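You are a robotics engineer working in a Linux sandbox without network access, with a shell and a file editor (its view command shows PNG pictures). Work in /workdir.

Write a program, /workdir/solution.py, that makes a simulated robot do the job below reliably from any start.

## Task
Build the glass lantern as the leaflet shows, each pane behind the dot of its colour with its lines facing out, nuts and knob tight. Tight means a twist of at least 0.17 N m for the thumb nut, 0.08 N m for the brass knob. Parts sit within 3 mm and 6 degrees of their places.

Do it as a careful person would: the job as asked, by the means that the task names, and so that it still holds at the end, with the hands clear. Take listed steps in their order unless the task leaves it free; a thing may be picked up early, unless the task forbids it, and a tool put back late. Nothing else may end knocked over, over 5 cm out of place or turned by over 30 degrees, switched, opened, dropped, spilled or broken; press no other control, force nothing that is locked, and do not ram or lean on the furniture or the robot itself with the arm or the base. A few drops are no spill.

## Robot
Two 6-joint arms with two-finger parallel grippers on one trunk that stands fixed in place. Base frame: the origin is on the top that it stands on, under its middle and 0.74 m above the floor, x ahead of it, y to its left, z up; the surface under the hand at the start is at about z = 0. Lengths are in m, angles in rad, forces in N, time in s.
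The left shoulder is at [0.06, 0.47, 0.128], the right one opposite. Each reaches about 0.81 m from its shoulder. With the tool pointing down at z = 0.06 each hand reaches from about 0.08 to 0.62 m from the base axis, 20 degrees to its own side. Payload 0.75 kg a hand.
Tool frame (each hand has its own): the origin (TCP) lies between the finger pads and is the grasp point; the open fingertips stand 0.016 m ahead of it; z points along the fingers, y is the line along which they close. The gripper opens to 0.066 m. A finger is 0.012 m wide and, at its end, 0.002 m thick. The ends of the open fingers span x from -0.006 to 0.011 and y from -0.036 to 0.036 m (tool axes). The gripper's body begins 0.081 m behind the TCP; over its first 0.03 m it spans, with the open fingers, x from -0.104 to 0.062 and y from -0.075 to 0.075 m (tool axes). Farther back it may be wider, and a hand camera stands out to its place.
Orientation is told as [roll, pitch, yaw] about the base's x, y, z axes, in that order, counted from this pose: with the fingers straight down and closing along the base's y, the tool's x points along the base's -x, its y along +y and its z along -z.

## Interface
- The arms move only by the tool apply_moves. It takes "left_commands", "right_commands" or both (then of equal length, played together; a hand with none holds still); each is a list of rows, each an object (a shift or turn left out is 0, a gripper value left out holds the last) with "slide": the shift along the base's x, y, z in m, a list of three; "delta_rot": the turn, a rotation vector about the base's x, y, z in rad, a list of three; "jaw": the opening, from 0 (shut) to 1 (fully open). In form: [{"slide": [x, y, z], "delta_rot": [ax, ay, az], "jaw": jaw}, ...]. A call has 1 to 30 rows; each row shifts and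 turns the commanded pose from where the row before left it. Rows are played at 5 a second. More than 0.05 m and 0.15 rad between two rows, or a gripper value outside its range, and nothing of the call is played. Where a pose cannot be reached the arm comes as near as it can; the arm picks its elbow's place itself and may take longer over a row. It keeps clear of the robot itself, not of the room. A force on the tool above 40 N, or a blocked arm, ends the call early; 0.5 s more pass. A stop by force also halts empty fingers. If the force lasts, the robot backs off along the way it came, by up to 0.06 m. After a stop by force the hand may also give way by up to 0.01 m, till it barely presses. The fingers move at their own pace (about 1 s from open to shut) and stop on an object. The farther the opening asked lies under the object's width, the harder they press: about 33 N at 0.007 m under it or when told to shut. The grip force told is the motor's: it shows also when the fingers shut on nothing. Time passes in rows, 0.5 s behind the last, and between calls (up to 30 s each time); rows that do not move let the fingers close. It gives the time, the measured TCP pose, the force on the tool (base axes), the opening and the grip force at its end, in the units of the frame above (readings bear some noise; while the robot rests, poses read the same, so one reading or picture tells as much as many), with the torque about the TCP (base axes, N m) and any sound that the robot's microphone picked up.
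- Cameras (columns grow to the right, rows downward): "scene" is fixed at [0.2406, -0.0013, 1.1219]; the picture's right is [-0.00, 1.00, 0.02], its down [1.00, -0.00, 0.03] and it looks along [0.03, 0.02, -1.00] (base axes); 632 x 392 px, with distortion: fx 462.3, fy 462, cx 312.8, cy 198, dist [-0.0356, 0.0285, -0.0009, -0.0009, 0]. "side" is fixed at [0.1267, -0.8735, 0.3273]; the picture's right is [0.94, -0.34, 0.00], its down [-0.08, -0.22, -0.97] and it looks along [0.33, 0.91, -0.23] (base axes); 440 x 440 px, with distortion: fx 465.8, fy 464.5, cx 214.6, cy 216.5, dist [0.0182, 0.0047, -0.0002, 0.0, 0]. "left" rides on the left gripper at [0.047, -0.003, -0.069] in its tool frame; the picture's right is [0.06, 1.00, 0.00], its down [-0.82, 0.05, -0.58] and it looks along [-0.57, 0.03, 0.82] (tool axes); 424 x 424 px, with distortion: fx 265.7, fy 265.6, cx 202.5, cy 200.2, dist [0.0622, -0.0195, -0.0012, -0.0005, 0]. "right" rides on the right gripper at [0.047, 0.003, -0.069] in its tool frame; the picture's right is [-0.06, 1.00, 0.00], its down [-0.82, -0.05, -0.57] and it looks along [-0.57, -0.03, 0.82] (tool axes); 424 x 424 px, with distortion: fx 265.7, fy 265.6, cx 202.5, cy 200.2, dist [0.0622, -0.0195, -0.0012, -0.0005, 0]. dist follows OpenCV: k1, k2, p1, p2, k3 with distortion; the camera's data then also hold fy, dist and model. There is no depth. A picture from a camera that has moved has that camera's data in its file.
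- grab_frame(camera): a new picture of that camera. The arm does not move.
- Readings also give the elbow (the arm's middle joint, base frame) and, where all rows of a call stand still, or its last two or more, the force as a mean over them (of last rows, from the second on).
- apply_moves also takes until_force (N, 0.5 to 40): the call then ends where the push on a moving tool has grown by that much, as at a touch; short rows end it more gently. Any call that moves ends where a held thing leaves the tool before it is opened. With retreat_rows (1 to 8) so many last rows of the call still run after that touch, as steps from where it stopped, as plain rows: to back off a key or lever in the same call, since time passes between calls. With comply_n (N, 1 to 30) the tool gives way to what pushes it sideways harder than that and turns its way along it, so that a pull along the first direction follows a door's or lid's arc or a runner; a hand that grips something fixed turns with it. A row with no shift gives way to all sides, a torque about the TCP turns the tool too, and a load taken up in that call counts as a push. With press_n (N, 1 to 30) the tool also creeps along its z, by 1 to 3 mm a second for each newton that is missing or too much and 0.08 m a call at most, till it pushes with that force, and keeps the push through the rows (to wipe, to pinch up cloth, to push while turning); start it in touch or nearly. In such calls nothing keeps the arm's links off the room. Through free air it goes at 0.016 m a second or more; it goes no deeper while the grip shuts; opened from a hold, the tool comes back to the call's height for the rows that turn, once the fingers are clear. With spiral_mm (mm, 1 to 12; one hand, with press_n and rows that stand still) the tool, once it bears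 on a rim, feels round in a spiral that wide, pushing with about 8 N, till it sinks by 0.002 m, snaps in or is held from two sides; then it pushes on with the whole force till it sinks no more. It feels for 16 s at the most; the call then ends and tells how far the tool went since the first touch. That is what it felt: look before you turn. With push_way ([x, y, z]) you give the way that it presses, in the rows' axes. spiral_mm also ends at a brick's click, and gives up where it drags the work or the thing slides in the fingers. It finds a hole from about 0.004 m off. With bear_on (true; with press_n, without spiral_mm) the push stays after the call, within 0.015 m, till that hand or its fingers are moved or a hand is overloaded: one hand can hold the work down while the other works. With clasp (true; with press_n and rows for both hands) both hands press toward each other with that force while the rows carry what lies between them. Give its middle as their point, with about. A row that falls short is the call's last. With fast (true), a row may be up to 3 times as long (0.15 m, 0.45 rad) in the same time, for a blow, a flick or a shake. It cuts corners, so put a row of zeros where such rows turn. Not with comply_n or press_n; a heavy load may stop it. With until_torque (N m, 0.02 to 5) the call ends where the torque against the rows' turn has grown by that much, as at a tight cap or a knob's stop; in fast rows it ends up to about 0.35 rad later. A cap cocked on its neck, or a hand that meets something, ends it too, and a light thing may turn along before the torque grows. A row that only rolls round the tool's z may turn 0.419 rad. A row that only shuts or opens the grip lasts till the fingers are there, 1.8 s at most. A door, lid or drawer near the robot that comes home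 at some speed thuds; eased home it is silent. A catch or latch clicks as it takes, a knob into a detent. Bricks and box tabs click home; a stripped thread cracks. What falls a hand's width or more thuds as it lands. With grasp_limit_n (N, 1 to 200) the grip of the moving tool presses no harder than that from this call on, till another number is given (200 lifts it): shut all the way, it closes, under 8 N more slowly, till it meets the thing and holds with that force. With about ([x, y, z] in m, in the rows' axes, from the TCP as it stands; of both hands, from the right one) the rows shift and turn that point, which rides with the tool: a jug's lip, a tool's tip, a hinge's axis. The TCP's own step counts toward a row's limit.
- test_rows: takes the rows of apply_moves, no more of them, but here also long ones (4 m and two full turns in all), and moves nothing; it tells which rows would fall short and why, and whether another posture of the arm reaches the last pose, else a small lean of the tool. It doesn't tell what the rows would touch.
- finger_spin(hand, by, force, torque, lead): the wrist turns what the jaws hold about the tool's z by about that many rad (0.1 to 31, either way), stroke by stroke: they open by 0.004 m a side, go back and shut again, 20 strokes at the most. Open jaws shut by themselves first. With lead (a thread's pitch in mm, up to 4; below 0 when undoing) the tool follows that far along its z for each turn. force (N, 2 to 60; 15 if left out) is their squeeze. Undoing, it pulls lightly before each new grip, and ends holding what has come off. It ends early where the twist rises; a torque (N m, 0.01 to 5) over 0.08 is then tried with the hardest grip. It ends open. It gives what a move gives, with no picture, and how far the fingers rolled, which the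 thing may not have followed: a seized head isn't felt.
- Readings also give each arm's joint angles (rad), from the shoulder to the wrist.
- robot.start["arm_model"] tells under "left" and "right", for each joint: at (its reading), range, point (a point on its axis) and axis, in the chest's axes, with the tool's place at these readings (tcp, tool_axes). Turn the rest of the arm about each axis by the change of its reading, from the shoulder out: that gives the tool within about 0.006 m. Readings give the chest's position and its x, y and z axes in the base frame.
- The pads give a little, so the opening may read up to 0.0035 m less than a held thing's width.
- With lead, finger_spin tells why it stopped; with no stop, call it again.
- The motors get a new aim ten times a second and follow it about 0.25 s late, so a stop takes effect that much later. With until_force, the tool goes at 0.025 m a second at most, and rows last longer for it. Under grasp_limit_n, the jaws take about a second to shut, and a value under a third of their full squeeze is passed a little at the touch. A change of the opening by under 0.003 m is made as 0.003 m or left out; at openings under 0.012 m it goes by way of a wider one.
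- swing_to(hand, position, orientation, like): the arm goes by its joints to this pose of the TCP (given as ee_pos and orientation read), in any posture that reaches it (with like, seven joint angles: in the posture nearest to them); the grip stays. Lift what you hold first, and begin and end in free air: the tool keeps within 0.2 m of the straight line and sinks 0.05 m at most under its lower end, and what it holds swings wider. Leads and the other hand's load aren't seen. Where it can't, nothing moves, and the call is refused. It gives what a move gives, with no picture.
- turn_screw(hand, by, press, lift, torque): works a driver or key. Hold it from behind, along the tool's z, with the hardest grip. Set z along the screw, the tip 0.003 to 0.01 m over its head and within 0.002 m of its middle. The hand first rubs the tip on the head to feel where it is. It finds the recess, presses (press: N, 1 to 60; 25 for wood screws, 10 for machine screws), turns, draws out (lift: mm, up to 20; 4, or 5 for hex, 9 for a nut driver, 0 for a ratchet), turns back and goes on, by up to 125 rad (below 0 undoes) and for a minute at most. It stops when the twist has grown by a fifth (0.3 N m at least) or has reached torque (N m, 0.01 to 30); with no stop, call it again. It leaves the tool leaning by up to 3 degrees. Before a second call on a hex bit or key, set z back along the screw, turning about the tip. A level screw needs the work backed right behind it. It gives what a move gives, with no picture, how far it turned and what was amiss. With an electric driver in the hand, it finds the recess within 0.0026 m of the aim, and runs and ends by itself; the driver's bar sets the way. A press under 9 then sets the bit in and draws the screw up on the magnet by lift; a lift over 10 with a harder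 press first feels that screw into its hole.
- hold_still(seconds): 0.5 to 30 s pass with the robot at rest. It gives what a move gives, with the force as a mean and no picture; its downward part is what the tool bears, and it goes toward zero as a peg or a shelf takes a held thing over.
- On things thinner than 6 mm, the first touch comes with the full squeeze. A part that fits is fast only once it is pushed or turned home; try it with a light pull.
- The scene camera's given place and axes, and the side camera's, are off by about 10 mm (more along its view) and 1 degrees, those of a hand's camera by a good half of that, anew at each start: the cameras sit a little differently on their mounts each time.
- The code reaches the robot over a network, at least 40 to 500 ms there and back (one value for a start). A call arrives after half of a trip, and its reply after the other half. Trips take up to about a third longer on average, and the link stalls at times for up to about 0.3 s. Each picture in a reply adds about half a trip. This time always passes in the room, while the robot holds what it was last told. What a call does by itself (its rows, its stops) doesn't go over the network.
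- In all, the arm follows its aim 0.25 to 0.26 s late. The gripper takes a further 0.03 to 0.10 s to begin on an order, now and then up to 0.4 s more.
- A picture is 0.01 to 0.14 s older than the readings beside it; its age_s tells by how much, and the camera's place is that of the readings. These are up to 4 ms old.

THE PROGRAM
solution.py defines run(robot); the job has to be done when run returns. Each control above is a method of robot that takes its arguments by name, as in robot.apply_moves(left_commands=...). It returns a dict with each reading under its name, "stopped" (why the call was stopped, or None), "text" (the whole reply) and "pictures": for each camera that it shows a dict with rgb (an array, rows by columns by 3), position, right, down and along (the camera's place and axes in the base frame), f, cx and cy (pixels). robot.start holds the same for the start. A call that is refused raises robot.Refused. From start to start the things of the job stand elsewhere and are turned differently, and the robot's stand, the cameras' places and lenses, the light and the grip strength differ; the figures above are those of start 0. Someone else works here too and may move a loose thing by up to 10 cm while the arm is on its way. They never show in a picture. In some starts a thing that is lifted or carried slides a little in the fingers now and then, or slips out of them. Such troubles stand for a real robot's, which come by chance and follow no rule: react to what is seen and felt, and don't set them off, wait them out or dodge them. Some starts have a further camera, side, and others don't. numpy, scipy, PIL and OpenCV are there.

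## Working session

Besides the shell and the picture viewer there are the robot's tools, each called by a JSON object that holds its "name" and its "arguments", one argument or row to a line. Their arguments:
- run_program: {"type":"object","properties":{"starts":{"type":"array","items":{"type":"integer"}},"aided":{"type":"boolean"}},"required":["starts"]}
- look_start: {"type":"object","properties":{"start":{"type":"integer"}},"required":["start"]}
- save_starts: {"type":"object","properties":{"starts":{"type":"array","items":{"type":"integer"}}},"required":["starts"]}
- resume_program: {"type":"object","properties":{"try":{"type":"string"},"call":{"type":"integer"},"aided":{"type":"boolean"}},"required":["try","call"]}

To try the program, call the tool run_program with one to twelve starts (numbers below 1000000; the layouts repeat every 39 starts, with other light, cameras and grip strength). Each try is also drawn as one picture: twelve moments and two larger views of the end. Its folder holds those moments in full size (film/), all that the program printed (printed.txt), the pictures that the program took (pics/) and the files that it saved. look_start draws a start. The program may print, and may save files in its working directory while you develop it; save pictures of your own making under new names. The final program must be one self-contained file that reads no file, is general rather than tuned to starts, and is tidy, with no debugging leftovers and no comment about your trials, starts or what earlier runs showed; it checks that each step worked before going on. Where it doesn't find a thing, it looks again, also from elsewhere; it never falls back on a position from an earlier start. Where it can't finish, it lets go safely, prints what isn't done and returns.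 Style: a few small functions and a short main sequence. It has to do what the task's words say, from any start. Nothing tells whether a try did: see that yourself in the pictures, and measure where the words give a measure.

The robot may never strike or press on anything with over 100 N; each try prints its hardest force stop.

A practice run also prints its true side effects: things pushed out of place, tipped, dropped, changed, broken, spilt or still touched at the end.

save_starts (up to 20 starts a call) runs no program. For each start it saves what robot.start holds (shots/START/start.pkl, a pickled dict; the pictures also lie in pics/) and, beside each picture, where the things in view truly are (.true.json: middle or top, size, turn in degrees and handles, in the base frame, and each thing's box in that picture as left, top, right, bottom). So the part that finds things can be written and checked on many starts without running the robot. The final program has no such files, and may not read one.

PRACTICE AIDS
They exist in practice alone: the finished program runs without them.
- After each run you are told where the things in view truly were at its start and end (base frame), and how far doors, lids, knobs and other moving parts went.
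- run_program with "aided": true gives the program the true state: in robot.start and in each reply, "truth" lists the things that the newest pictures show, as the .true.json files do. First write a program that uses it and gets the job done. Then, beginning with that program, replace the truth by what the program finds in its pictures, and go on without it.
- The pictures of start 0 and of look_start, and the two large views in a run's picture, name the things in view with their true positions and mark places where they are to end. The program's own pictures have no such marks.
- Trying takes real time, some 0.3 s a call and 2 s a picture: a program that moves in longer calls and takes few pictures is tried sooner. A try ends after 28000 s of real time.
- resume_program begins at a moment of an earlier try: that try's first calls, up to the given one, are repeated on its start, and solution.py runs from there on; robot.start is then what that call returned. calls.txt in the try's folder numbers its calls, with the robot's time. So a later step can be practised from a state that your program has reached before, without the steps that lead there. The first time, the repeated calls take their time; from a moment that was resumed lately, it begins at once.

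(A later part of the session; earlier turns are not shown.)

```bash
cd /workdir; cat tmp/p.sh; cat build.sh; wc -l src/*.py solution.py
```

```text
p () { awk -v a=$2 -v b=$3 '{n=$1; gsub(/[\[\]]/,"",n); if (n+0>=a && n+0<=b || $1=="Trouble:" && last>=a && last<=b) print; if (n+0>0) last=n+0}' runs/${R:-027}_start$1/printed.txt | sed 's/(the readings.*//; s/; the commanded.*//; s/ \+/ /g; s/ -0\.0\b/ 0/g; s/ 0\.0\b/ 0/g; s/ fit / /; s/ | base.*//' | cut -c1-${W:-130}; }
o () { grep -E "^[0-9]+ (RESULT|RECOVER|END)|Trouble|STOP|LEAVE|Not done" runs/${R:-027}_start$1/printed.txt | sed 's/; the commanded.*//; s/ \+/ /g; s/ deg, share//; s/RESULT //' | cut -c1-110 | tr '\n' ';'; echo; }
#!/bin/bash
# usage: build.sh [dev files...]   (no argument: the final program)
cd /workdir; cat src/*.py "$@" > solution.py; python3 -m py_compile solution.py && wc -l solution.py
   141 src/a_geometry.py
   202 src/b_arm.py
   200 src/c_vision.py
   130 src/d_shapes.py
    65 src/e_calibrate.py
   115 src/f_bench.py
   334 src/g_find.py
   325 src/h_handle.py
   151 src/i_base.py
   455 src/j_build.py
  2331 solution.py
  4449 total
```

```bash
cd /workdir; ls -la runs/035_start127 runs/035_start122; . tmp/p.sh; export R=035; for s in 160 122 123 126 127 133 134 137 145 154; do echo "== $s"; o $s | cut -c1-1500; done
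```

```text
runs/035_start122:
total 132824
drwxr-xr-x   4 agent agent      4096 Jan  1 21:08 .
drwxr-xr-x 109 agent agent      4096 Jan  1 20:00 ..
-rw-r--r--   1 agent agent     40892 Jan  1  1970 calls.txt
drwxr-xr-x   2 agent agent      4096 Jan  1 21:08 film
-rw-r--r--   1 agent agent   1574850 Jan  1  1970 film.png
-rw-r--r--   1 agent agent 134158889 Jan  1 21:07 log.pkl
drwxr-xr-x   2 agent agent     36864 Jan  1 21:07 pics
-rw-r--r--   1 agent agent     53872 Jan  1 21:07 printed.txt
-rw-r--r--   1 agent agent    110605 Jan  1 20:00 solution.py

runs/035_start127:
total 1780
drwxr-xr-x   4 agent agent    4096 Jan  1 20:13 .
drwxr-xr-x 109 agent agent    4096 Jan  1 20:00 ..
-rw-r--r--   1 agent agent    6844 Jan  1  1970 calls.txt
drwxr-xr-x   2 agent agent    4096 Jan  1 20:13 film
-rw-r--r--   1 agent agent 1669153 Jan  1  1970 film.png
drwxr-xr-x   2 agent agent   12288 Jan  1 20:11 pics
-rw-r--r--   1 agent agent    3643 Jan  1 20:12 printed.txt
-rw-r--r--   1 agent agent  110605 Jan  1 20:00 solution.py
== 160
292 cup [ 0.5 -0.3 -0.4] 0.0 0.68;320 candle [-0.5 0.5 -0.1] 0.0 0.80;354 post 1 [-0.3 -0.3 -0.2] 0.2 0.73;391 post 2 [-0.1 1.1 -0.1] 0.9 0.73;426 post 3 [-0.4 -0.3 -0.7] 0.8 0.79;461 post 4 [ 0. 0.9 -0.2] 0.7 0.82;504 post 5 [-0.4 -0.7 -0.5] 0.3 0.87;541 post 6 [-0. -0.3 0.1] -0.3 0.73;591 blue pane [ 0. -0.6 -0.2] -0.5 0.72;635 purple pane [ 0. 0.4 -0.1] 0.0 0.79;702 red pane [-0. -0.4 -0.1] 1.0 0.86;749 orange pane [0. 0.5 0.4] -1.4 0.65;791 yellow pane [ 0. 0.2 -0.1] 0.0 0.79; [827] STOP apply_moves stopped in row 4 (right hand): the held thing left the tool;Trouble: stopped in row 4 (right hand): the held thing left the tool;827 RECOVER;839 green pane [-0. -0.1 -0. ] -0.1 0.92;873 top ring [ 0.2 -0.2 0.4] 0.1 0.80;1075 thumb nut 1 [ 0.5 -0.7 -0.6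] 0.0 0.81;1242 thumb nut 2 [ 0.1 -0.1 0.9] 0.0 0.89; [1320] STOP apply_moves stopped in row 27 (left hand): the torque grew by the amount asked;1464 thumb nut 3 [-0.6 -0.9 0.2] 0.0 0.85;1489 cap [-0.5 -0.1 -0.7] 0.0 0.86; [1514] STOP apply_moves stopped in row 8 (right hand): the torque grew by the amount asked;1668 knob [-0.4 0.3 -0.4] 0.0 0.85;1674 END ;
== 122
266 cup [ 0.5 -0.8 0.6] 0.0 0.71;300 candle [-0.3 -0.6 0.7] 0.0 0.75;337 post 1 [ 0.2 -0.2 -0.4] -2.5 0.79;374 post 2 [-0.4 -0.6 -0.3] 1.7 0.69;410 post 3 [ 0.2 -0.3 -0.2] -0.0 0.81;453 post 4 [ 0.7 -0.3 0.2] 0.6 0.88;502 post 5 [ 0.1 -0.7 -0.1] -0.1 0.90;533 post 6 [ 0.4 -0.2 -0.1] 0.5 0.84;569 blue pane [-0. -0.6 -0.1] 0.3 0.77;617 purple pane [-0. 0.7 1. ] -0.3 0.85;662 red pane [ 0. -0.9 -0. ] 0.2 0.88;700 orange pane [-0. 0.4 0.5] -0.5 0.77;738 yellow pane [-0. -0.4 -0.1] -0.2 0.81;775 green pane [-0. -0.1 -0.3] 1.3 0.80;802 top ring [0.4 0.4 0.1] -0.1 0.78;1068 thumb nut 1 [ 0.1 1. -1.1] 0.0 0.86;1240 thumb nut 2 [ 0.2 0.2 -0.3] 0.0 0.92;1452 thumb nut 3 [ 0.7 -0.5 -0.8] 0.0 0.90;1476 cap [ 0.7 0.2 -0.8] 0.0 0.89;1653 knob [-0.2 -0.2 -0.6] 0.0 0.87;1659 END ;
== 123
321 cup [-0.5 0.4 -0.3] 0.0 0.70;352 candle [ 0.6 -0.5 0.1] 0.0 0.92;386 post 1 [ 0.4 -0.3 -0.1] -1.0 0.76;427 post 2 [ 0. -0.6 -0.5] -0.8 0.78;462 post 3 [-0.6 0. 0.3] 0.6 0.83;493 post 4 [-0.4 -0.2 -0.3] 1.2 0.85;537 post 5 [ 0.6 0.9 -0.1] -0.9 0.94;573 post 6 [ 0.4 -0.3 0. ] 0.9 0.74;618 yellow pane [ 0. -0.5 0.3] 0.2 0.68;666 green pane [ 0. 0. -0.2] 0.5 0.79;705 blue pane [-0. 0.3 -0.5] -0.0 0.80;747 purple pane [ 0. -0.3 -0.5] -0.5 0.88;787 red pane [ 0. -0.6 -0.2] 0.3 0.87;824 orange pane [-0. -0.6 -0.2] -0.3 0.75;863 top ring [-0.6 0.1 0.2] 0.4 0.84;1030 thumb nut 1 [-0.2 -0.1 -0.4] 0.0 0.85;1224 thumb nut 2 [ 0.4 0.6 -0.2] 0.0 0.96;1401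 thumb nut 3 [ 0.2 -1.1 -0.3] 0.0 0.98;1425 cap [ 0.3 -0.4 -0.7] 0.0 0.85;1608 knob [-0.4 -0.3 -1. ] 0.0 0.85;1614 END ;
== 126
292 cup [ 0.1 -1.1 -0.5] 0.0 0.70;320 candle [ 0. -0. 0.6] 0.0 0.81;355 post 1 [ 0.3 0.4 -0.1] -1.3 0.77;391 post 2 [ 0.4 0.3 -0.1] -2.1 0.73;426 post 3 [-0.3 -0.4 -0.2] -0.7 0.80;460 post 4 [-0.7 0.7 0.5] 0.4 0.87;492 post 5 [-0.1 -0.5 -0.3] 0.5 0.79;526 post 6 [ 0.4 0.7 -0.5] -1.2 0.70;568 blue pane [0. 0.2 1.6] -0.6 0.81;613 purple pane [-0. -0. 1.8] 0.2 0.76;655 red pane [-0. -0.4 -0.5] -0.3 0.80;690 orange pane [-0. 0.3 -0.1] -0.3 0.66;736 yellow pane [ 0. 0.2 -0.3] -0.5 0.67;782 green pane [ 0. 0.2 -0.5] -0.0 0.93;831 top ring [-0.3 -0.2 2.5] -0.0 0.86;1025 thumb nut 1 [ 0.5 -0. -0.3] 0.0 0.89; [1069] STOP apply_moves stopped in row 8 (right hand): the torque grew by the amount asked;1215 thumb nut 2 [-0.5 0.4 0.2] 0.0 0.81; [1291] STOP apply_moves stopped in row 15 (left hand): the torque grew by the amount asked;1413 thumb nut 3 [ 0.2 -0.3 0.3] 0.0 0.92;1439 cap [ 0.6 0.2 -0.5] 0.0 0.88;1635 knob [-0.3 -0.2 -0.7] 0.0 0.90;1641 END ;
== 127
 [224] STOP apply_moves stopped in row 7 (right hand): the held thing left the tool;Trouble: stopped in row 7 (right hand): the held thing left the tool;224 RECOVER;
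== 133
296 cup [-1.2 -0.5 -0.4] 0.0 0.85;330 candle [ 0.3 -0.2 -0.1] 0.0 0.93;371 post 1 [-0.4 0.6 -1. ] -0.2 0.89;403 post 2 [ 0.2 0.5 -0.3] 0.6 0.89;434 post 3 [ 0.1 0.7 -0.2] 0.2 0.95;482 post 4 [-0.8 -0.8 -0.1] 0.1 0.98;520 post 5 [ 0.1 -0.9 -0.1] -0.2 0.91;557 post 6 [-0.3 0.2 -0.2] 0.6 0.88;592 red pane [ 0. -0.3 -0.3] 0.4 0.77;643 orange pane [-0. -0.6 -0.3] -0.3 0.86;698 yellow pane [-0. -0.3 0.3] 0.5 0.84;745 green pane [-0. -0.7 0.2] 0.6 0.87;783 blue pane [ 0. -0.4 -0.2] -0.8 0.88;835 purple pane [ 0. 0.7 -0.3] 0.5 0.81;869 top ring [ 0.5 -0.2 -1.3] 0.2 0.90;1081 thumb nut 1 [ 0.6 0.1 -0. ] 0.0 0.96; [1130] STOP apply_moves stopped in row 5 (right hand): the torque grew by the amount asked;1296 thumb nut 2 [-0.2 -0.2 -0.1] 0.0 0.96; [1332] STOP apply_moves stopped in row 22 (left hand): the torque grew by the amount asked;1447 thumb nut 3 [ 0.4 0.2 -0. ] 0.0 0.91;1472 cap [ 0.3 0.7 -0.7] 0.0 0.92;1654 knob [-0. -0.2 -0.6] 0.0 0.90;1661 END ;
== 134
237 cup [-0.1 -0.8 0.2] 0.0 0.76;Trouble: the candle is no longer as it was seen;240 RECOVER;349 candle [ 0.2 -0.6 0.6] 0.0 0.88;392 post 1 [ 0.3 -0.5 -0.5] -0.4 0.88;428 post 2 [ 0.1 0.1 -0.2] -0.6 0.85;459 post 3 [ 0.3 -0.2 -0.5] -0.4 0.90;491 post 4 [ 0.3 0.4 -0.5] 0.3 0.87;525 post 5 [-0.7 -0.2 0.1] 1.2 0.92;584 post 6 [ 0.2 -0.2 0.1] -0.5 0.90;626 red pane [0. 0.3 0.1] -0.7 0.83;671 orange pane [0. 0.5 0.1] -0.7 0.89;710 yellow pane [-0. 0.3 0.8] -0.2 0.75;746 green pane [ 0. -0.3 -0.9] -0.3 0.83;792 blue pane [-0. -0.1 -0.2] -1.3 0.98;839 purple pane [ 0. -0.3 0. ] -0.0 0.89;875 top ring [ 0. -0.4 -0. ] 0.4 0.90;1055 thumb nut 1 [-0. -1.2 -0. ] 0.0 0.85; [1081] STOP apply_moves stopped in row 8 (left hand): the torque grew by the amount asked;1245 thumb nut 2 [ 0. -0.2 0.2] 0.0 0.93;1484 thumb nut 3 [ 0.1 -0.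 -0.2] 0.0 0.92;1516 cap [-0.3 -0.8 -0.6] 0.0 0.91;1715 knob [-0.1 -0.3 -0.6] 0.0 0.87;1721 END ;
== 137
280 cup [-0.7 -0.5 0.6] 0.0 0.74; [291] STOP apply_moves stopped in row 8 (right hand): the held thing left the tool;Trouble: stopped in row 8 (right hand): the held thing left the tool;291 RECOVER;400 candle [-0.5 -0.5 -0. ] 0.0 0.92;450 post 1 [-0.8 1.7 -1.6] -1.4 0.79;486 post 2 [ 0. 0.9 -0.4] 0.1 0.86;526 post 3 [ 0.1 -1.1 -0.2] 4.0 0.93;562 post 4 [ 0.4 -1.2 -0.8] 0.1 0.96;599 post 5 [-0.3 0. -0.6] -0.5 0.91;633 post 6 [-0.3 0.1 -0.1] 1.3 0.88;675 blue pane [ 0. -0.4 0.7] 0.0 0.84;716 purple pane [ 0. -0.4 0.4] 0.0 0.95;765 red pane [-0. 0.3 -0.1] -1.2 0.86;805 orange pane [-0. 0.6 0.2] -0.2 0.92;848 yellow pane [-0. 0.5 -0. ] -0.7 0.94;904 green pane [-0. -0.4 0.5] -0.0 0.87;938 top ring [-0. 0.2 -0.3] 0.4 0.92;1145 thumb nut 1 [-0.2 -0. -0. ] 0.0 0.88;1373 thumb nut 2 [-0.3 0.2 -0. ] 0.0 0.93;1575 thumb nut 3 [-0.4 -0.5 0.1] 0.0 0.94;1605 cap [ 0.7 -1. -0.5] 0.0 0.91; [1626] STOP apply_moves stopped in row 5 (right hand): the torque grew by the amount asked;1800 knob [-0.1 -0.3 -0.6] 0.0 0.90;1806 END ;
== 145
304 cup [ 0.4 0.5 -0.2] 0.0 0.65;335 candle [1. 1. 0.5] 0.0 0.80;369 post 1 [-0.5 -0. -0.8] 0.5 0.82;410 post 2 [ 0.3 0.4 -0.3] -0.0 0.70;447 post 3 [-0.8 -0.4 -0.4] -0.3 0.81;482 post 4 [-0.3 0.6 -0.4] -1.1 0.71;516 post 5 [ 0.5 -0.4 0.5] -0.3 0.85;560 post 6 [ 0.3 0.3 -0.1] -2.7 0.83;597 blue pane [ 0. 0.1 -0.3] -0.1 0.82;639 purple pane [ 0.4 -0.2 2.5] 1.3 0.79;687 red pane [-0. -0.4 -0.1] -0.6 0.59;729 orange pane [0. 0.1 1. ] 0.7 0.76;768 yellow pane [-0. -0.5 -0.4] 0.5 0.76;814 green pane [0. 0.2 0.1] 0.6 0.78;879 top ring [-0.5 -0.2 0.2] -0.4 0.87; [902] STOP apply_moves stopped in row 7 (left hand): the torque grew by the amount asked; [954] STOP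 apply_moves stopped in row 27 (left hand): the torque grew by the amount asked;1097 thumb nut 1 [ 0.5 -0.4 0. ] 0.0 0.84;1270 thumb nut 2 [-0.5 0.1 0.3] 0.0 0.83; [1316] STOP apply_moves stopped in row 24 (right hand): the torque grew by the amount asked;1473 thumb nut 3 [0.4 0.7 0.2] 0.0 0.77;1506 cap [-0.7 -0.1 -0.3] 0.0 0.81;1682 knob [-0.3 -0.1 -1. ] 0.0 0.85;1688 END ;
== 154
258 cup [ 0.3 -0.1 -0.2] 0.0 0.74;289 candle [-0.2 -0.9 0.4] 0.0 0.91;320 post 1 [ 0.6 -1. -0.2] 1.9 0.81;351 post 2 [ 0.2 0.4 -0.3] 0.8 0.76;382 post 3 [-0.2 -0.3 -0.2] -0.8 0.85;417 post 4 [-0.3 0.3 -0.4] -0.9 0.82;454 post 5 [-0.4 0.3 -0. ] -0.5 0.92;485 post 6 [ 0.4 0.6 -0.2] 0.8 0.90;531 blue pane [ 0. -0.3 -0.5] 0.5 0.73;574 purple pane [ 0. -0.4 1.8] 0.9 0.79;614 red pane [-0.3 -0.2 1.9] 0.3 0.77;650 orange pane [0. 0.5 0.9] 1.1 0.76;694 yellow pane [ 0. 0.4 -0.1] 0.0 0.79;738 green pane [ 0. -0.6 -0.3] 0.3 0.84;773 top ring [ 0.2 -0.2 0.2] 0.0 0.88;969 thumb nut 1 [ 0.4 -0.8 -0.4] 0.0 0.94;1105 thumb nut 2 [ 0.2 0.1 -0.1] 0.0 0.80; [1149] STOP apply_moves stopped in row 5 (right hand): the torque grew by the amount asked;1307 thumb nut 3 [-0.5 -0.1 0. ] 0.0 0.88;1332 cap [-0.9 0. -0.2] 0.0 0.86;1521 knob [-0.1 -0.1 -0.5] 0.0 0.84;1527 END ;
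```

```bash
cd /workdir; cat dev/hooks.py | head -150; cat dev/dev.py
```

```text
# ================================================================ DEV
import pickle, base64, traceback, time, copy, zlib
np.set_printoptions(precision=4, suppress=True, linewidth=170)
LOG = []; REPLIES = []; CALLS = [0]
MM = np.array([1e3, 1e3, 1e3, 57.3, 57.3, 57.3])


class Proxy:
    def __init__(s, robot):
        s._r = robot; s.start = robot.start; s.Refused = robot.Refused

    def __getattr__(s, name):
        if name.startswith('__'): raise AttributeError(name)
        f = getattr(s._r, name)

        def call(**kw):
            r = f(**kw); CALLS[0] += 1
            q = dict(r); q['pictures'] = {k: dict(p, rgb=cv2.imencode('.png', p['rgb'])[1]) for k, p in (r.get('pictures') or {}).items()}
            REPLIES.append((CALLS[0], name, kw, q))
            if r.get('stopped'): print('  [%d] STOP' % CALLS[0], name, r['stopped'])
            return r
        return call


def note(kind, **kw):
    LOG.append(dict(kind=kind, call=CALLS[0], **kw))


def dump(robot):
    pickle.dump(dict(log=LOG, replies=REPLIES, start=dict(robot.start)), open('log.pkl', 'wb'))


def truth(robot, word):
    return [(np.array(t['centre']), np.radians(t['yaw']), t['name']) for t in robot.start['truth'] if word in t['name']]


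class _P(pickle.Pickler):
    def persistent_id(s, o):
        if isinstance(o, Proxy): return 'robot'
        if isinstance(o, type) and o.__name__ in ('Arm', 'Part', 'View', 'Bench', 'Solid', 'Shape') and globals().get(o.__name__) is o: return 'class ' + o.__name__
        if isinstance(o, np.ndarray) and o.size > 20000: return 'none'
        return None


def checkpoint(name, state):
    import io
    f = io.BytesIO(); _P(f).dump(state); note('checkpoint', name=name, blob=zlib.compress(f.getvalue()))
    print('== checkpoint', name, 'call', CALLS[0])


def restore(robot, blob):
    import io
    u = pickle.Unpickler(io.BytesIO(zlib.decompress(blob)))
    u.persistent_load = lambda k: robot if k == 'robot' else None if k == 'none' else globals()[k[6:]]
    return u.load()


import sys as _sys
SKIP = globals().get('SKIP', ())
_O = {k: globals()[k] for k in 'run snap refit line_up plan spot_base read_table roll tighten find_lantern lane_for install shift_part study_base see_seated leave recover close_in adjust post_watcher lines_on match'.split()}


def err(G, T):
    return (np.r_[T[:3, 3] - G[:3, 3], six_of(T @ inv(G))[3:]] * MM).round(1)


def force(a):
    return np.round(a.reply[a.side + '_ft_force'], 1)


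def snap(arm):
    v = _O['snap'](arm); note('view', tag=_sys._getframe(1).f_code.co_name, side=arm.side, q=arm.q, pose=v.pose, tcp=arm.tcp, opening=arm.opening); v.entry = LOG[-1]
    return v


def caller(n=2):
    f = _sys._getframe(n)
    while f.f_code.co_name in ('see_seated', 'is_seated', 'see_offset', '<lambda>', 'match'): f = f.f_back
    return f.f_code.co_name


def refit(bench, views, part, *a, **k):
    T, share = _O['refit'](bench, views, part, *a, **k); tag = _sys._getframe(1).f_code.co_name[4:] + '/' + caller(3)
    n = [len(outline_in(view, part.shape, T, solids_of(p for p in bench.parts if p is not part))[0]) for view in views]
    note('fit', tag=tag, what=part.kind, T0=part.pose, T=T, share=share, n=n, view=views[0].entry, args=a, parts=[(p.kind, p.pose) for p in bench.parts if p is not part])
    print('  %d fit %s %s %.2f n%s' % (CALLS[0], tag, part.kind, share, n), *err(part.pose, T))
    return T, share


def adjust(views, parts, *a, **k):
    hits, H = _O['adjust'](views, parts, *a, **k); LAST[:] = hits
    return hits, H
LAST = []


def match(bench, views, body):
    part = body.things[0]; T0, B0, W0 = part.pose, bench.base.pose, views[1].pose; before = [(p.kind, p.pose, p.seated) for p in bench.parts]
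    try: return _O['match'](bench, views, body)
    finally:
        S = locate(bench, part.seat); s, t = offset_of(part, S); hits = np.concatenate(LAST[1:]); M = upright(carry(S, part.seat.entry * Z))
        note('match', tag=caller(), what=part.kind, name=part.seat.name, index=bench.parts.index(part), before=before, after=[(p.kind, p.pose, p.seated) for p in bench.parts], W0=W0, body=body[1:], seat=S, entry=part.seat.entry,
             views=[v.entry for v in views], poses=[v.pose for v in views], blinds=[[b.planes for b in v.blinds] for v in views], share=share_of(LAST[0]), lshare=share_of(hits))
        print('  %d M %s %.2f/%d L %.2f/%d' % (CALLS[0], caller(), share_of(LAST[0]), len(LAST[0]), share_of(hits), len(hits)), 'off', *(s * 1e3).round(1), '%.1f' % np.degrees(t), 'tilt', *err(S, part.pose)[3:5],
              '| part', *err(T0, part.pose)[:3], '| base', *err(B0, bench.base.pose)[[0, 1, 2, 5]], '| cam', *err(M, views[1].pose @ inv(W0) @ M)[:3])


def post_watcher(bench, arm, part):
    t = time.time(); _O['post_watcher'](bench, arm, part); w = bench.watcher; d = carry(locate(bench, part.seat), part.seat.entry * Z) - (w.tcp @ w.mount)[:3, 3]
    print('  %d WATCH %s d %.3f dip %.2f skew %.2f along %.2f lean %.2f' % (CALLS[0], w.side, norm(d), -np.arcsin(d[2] / norm(d)), wrap(bearing(d) - w.radial(part.pose[:3, 3])), heading(bearing(d)) @ arm.tcp[:3, 0], norm(lean_of(w.tcp))), '(%.1fs)' % (time.time() - t))


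_feel = feel_down
def feel_down(arm, seat):
    ok = _feel(arm, seat); print('  %d FEEL' % CALLS[0], ok, *err(seat, arm.held.pose), force(arm)); return ok


def lines_on(view, T):
    m = _O['lines_on'](view, T); print('  %d LINES %.3f facing %.0f' % (CALLS[0], m, np.degrees(bearing(T[:3, 1])))); note('lines', view=view.entry, T=T, mark=m)
    return m


def spot_base(view, guess):
    T, share, H = _O['spot_base'](view, guess); print('  %d spot %.2f' % (CALLS[0], share), *err(guess, T), 'at', T[:2, 3].round(3))
    note('fit', tag='spot', what='base', T0=guess, T=T, share=share, n=0, view=view.entry, parts=[])
    return T, share, H


def study_base(bench):
    _O['study_base'](bench); print('%d STUDIED' % CALLS[0], bench.base.pose[:2, 3], '%.0f' % np.degrees(bearing(bench.base.pose[:3, 0])), bench.dots)
    note('cal', cal=[(a.offsets, a.mount, a.bracket) for a in bench.arms], base=bench.base.pose)


def read_table(bench, survey):
    t = time.time()
    note('survey', views=[v.entry for v in survey.views], seated=[(p.kind, p.pose, p.colour) for p in bench.parts if p.seated]); e = LOG[-1]
    _O['read_table'](bench, survey)
    e['found'] = [(p.kind, p.pose, p.colour) for p in bench.parts if not p.seated]
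    print('%d STOCK' % CALLS[0], {k: len(bench.loose(k)) + len(bench.seated(k)) - l.count for k, l in LOOKS.items() if len(bench.loose(k)) + len(bench.seated(k)) != l.count} or 'complete', '%.0fs' % (time.time() - t),
          *['%s(%d,%d,%d)' % (p.kind + 'L' * int(p.lying), *p.pose[:3, 3] * 1e3) for p in bench.parts if not p.seated and p.kind not in ('post', 'pane')])


def line_up(bench, arm, probe):
    h = _O['line_up'](bench, arm, probe); seat = arm.held.seat; S = locate(bench, seat); s, t = offset_of(arm.held, S)
    print('  %d LINED probe' % CALLS[0], probe[:2].round(1), 'off', ((s - Z * seat.entry) * 1e3).round(2), 'turn %.1f' % np.degrees(t), 'tilt', err(S, arm.held.pose)[3:5], force(arm))
    return h


def plan(bench, part, *a):
    t = time.time(); w = _O['plan'](bench, part, *a)
    if w.arm: print('  %d plan %s %s %s cost %.2f lean %.2f q5 %.2f -> %.2f  (%.1fs)' % (CALLS[0], part.kind, part.colour or '', w.arm.side, w.cost, w.hold[2, 0], w.arm.joints(part.pose @ w.hold)[5], w.arm.joints(w.seat @ w.hold)[5], time.time() - t))
    else: print('  %d plan none' % CALLS[0], part.kind)
    return w


def roll(arm, angle, push, **k):
    q, T = arm.q, arm.tcp; ok = _O['roll'](arm, angle, push, **k)
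    if angle: print('  %d roll %.2f did %.2f' % (CALLS[0], angle, arm.q[5] - q[5]), 'moved', ((arm.tcp - T)[:3, 3] * 1e3).round(1), 'torque %.2f' % arm.reply[arm.side + '_wrist_torque'][2], force(arm), arm.opening)
    return ok


def tighten(arm, stroke, thread):
    c, T, q0, ok = CALLS[0], arm.tcp, arm.q[5], None
    try: ok = _O['tighten'](arm, stroke, thread); return ok
    finally: print('  %d TIGHT' % CALLS[0], ok, 'push %.0f did %.2f/%.2f' % (thread.push, arm.q[5] - q0, stroke), 'moved', *((arm.tcp - T)[:3, 3] * 1e3).round(1), 'w %.1f' % (arm.opening * 1e3), 'M', *['%.0f' % (100 * q[arm.side + '_wrist_torque'][2]) for n, _, _, q in REPLIES[c + 1:]])


def find_lantern(bench, survey):
    T = bench.base.pose; t = time.time(); _O['find_lantern'](bench, survey); print('  %d LANTERN' % CALLS[0], *err(T, bench.base.pose), '%.0fs' % (time.time() - t))


def close_in(bench, arm, part, hold, *a):
    try: _O['close_in'](bench, arm, part, hold, *a)
    finally: print('  %d grip %s opening %.4f' % (CALLS[0], part.kind, arm.opening), 'off', *err(np.eye(4), inv(part.pose @ hold) @ arm.tcp)[:3], 'h %.1f' % (offset_of(part, locate(bench, part.seat))[0][2] * 1e3) if part.seated else '')


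def see_seated(bench, arm, part):
    share = _O['see_seated'](bench, arm, part)
    if _sys._getframe(2).f_code.co_name == 'leave':
        s, t = offset_of(part, locate(bench, part.seat)); print('%d RESULT' % CALLS[0], part.seat.name, (s * 1e3).round(1), '%.1f deg, share %.2f' % (np.degrees(t), share))
    return share


def lane_for(bench):
    l = _O['lane_for'](bench); print('%d LANE' % CALLS[0], l[0, :2].round(3), l[10, :2].round(3), l[-1, :2].round(3), 'over %.3f -> %.3f' % (overreach(bench, l[0]), overreach(bench, l[-1])), 'room %.3f' % (bench.room(l, *[p for p in bench.parts if p.pose[2, 3] < .006]).min() - BASE_RADIUS))
    return l


def shift_part(bench, way):
    part = way.part; p = part.pose[:2, 3].copy(); _O['shift_part'](bench, way); print('%d SHIFTED' % CALLS[0], part.kind, 'lying' * int(part.lying), p.round(3), part.pose[:2, 3].round(3))


_settle = settle
def settle(bench, arm, part):
    print('%d SETTLE' % CALLS[0], part.seat.name); _settle(bench, arm, part)


def install(bench, seat):
    if seat.kind in SKIP: return
    print('%d ----' % CALLS[0], seat.name); _O['install'](bench, seat)


def recover(bench, *a):
    print('%d RECOVER' % CALLS[0]); _O['recover'](bench, *a)


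def run(robot):
    robot = Proxy(robot)
    try: _O['run'](robot)
    except Exception: traceback.print_exc(file=_sys.stdout, limit=-4)
    dump(robot)
    print('%d END' % CALLS[0], ' ' * 1500)
```

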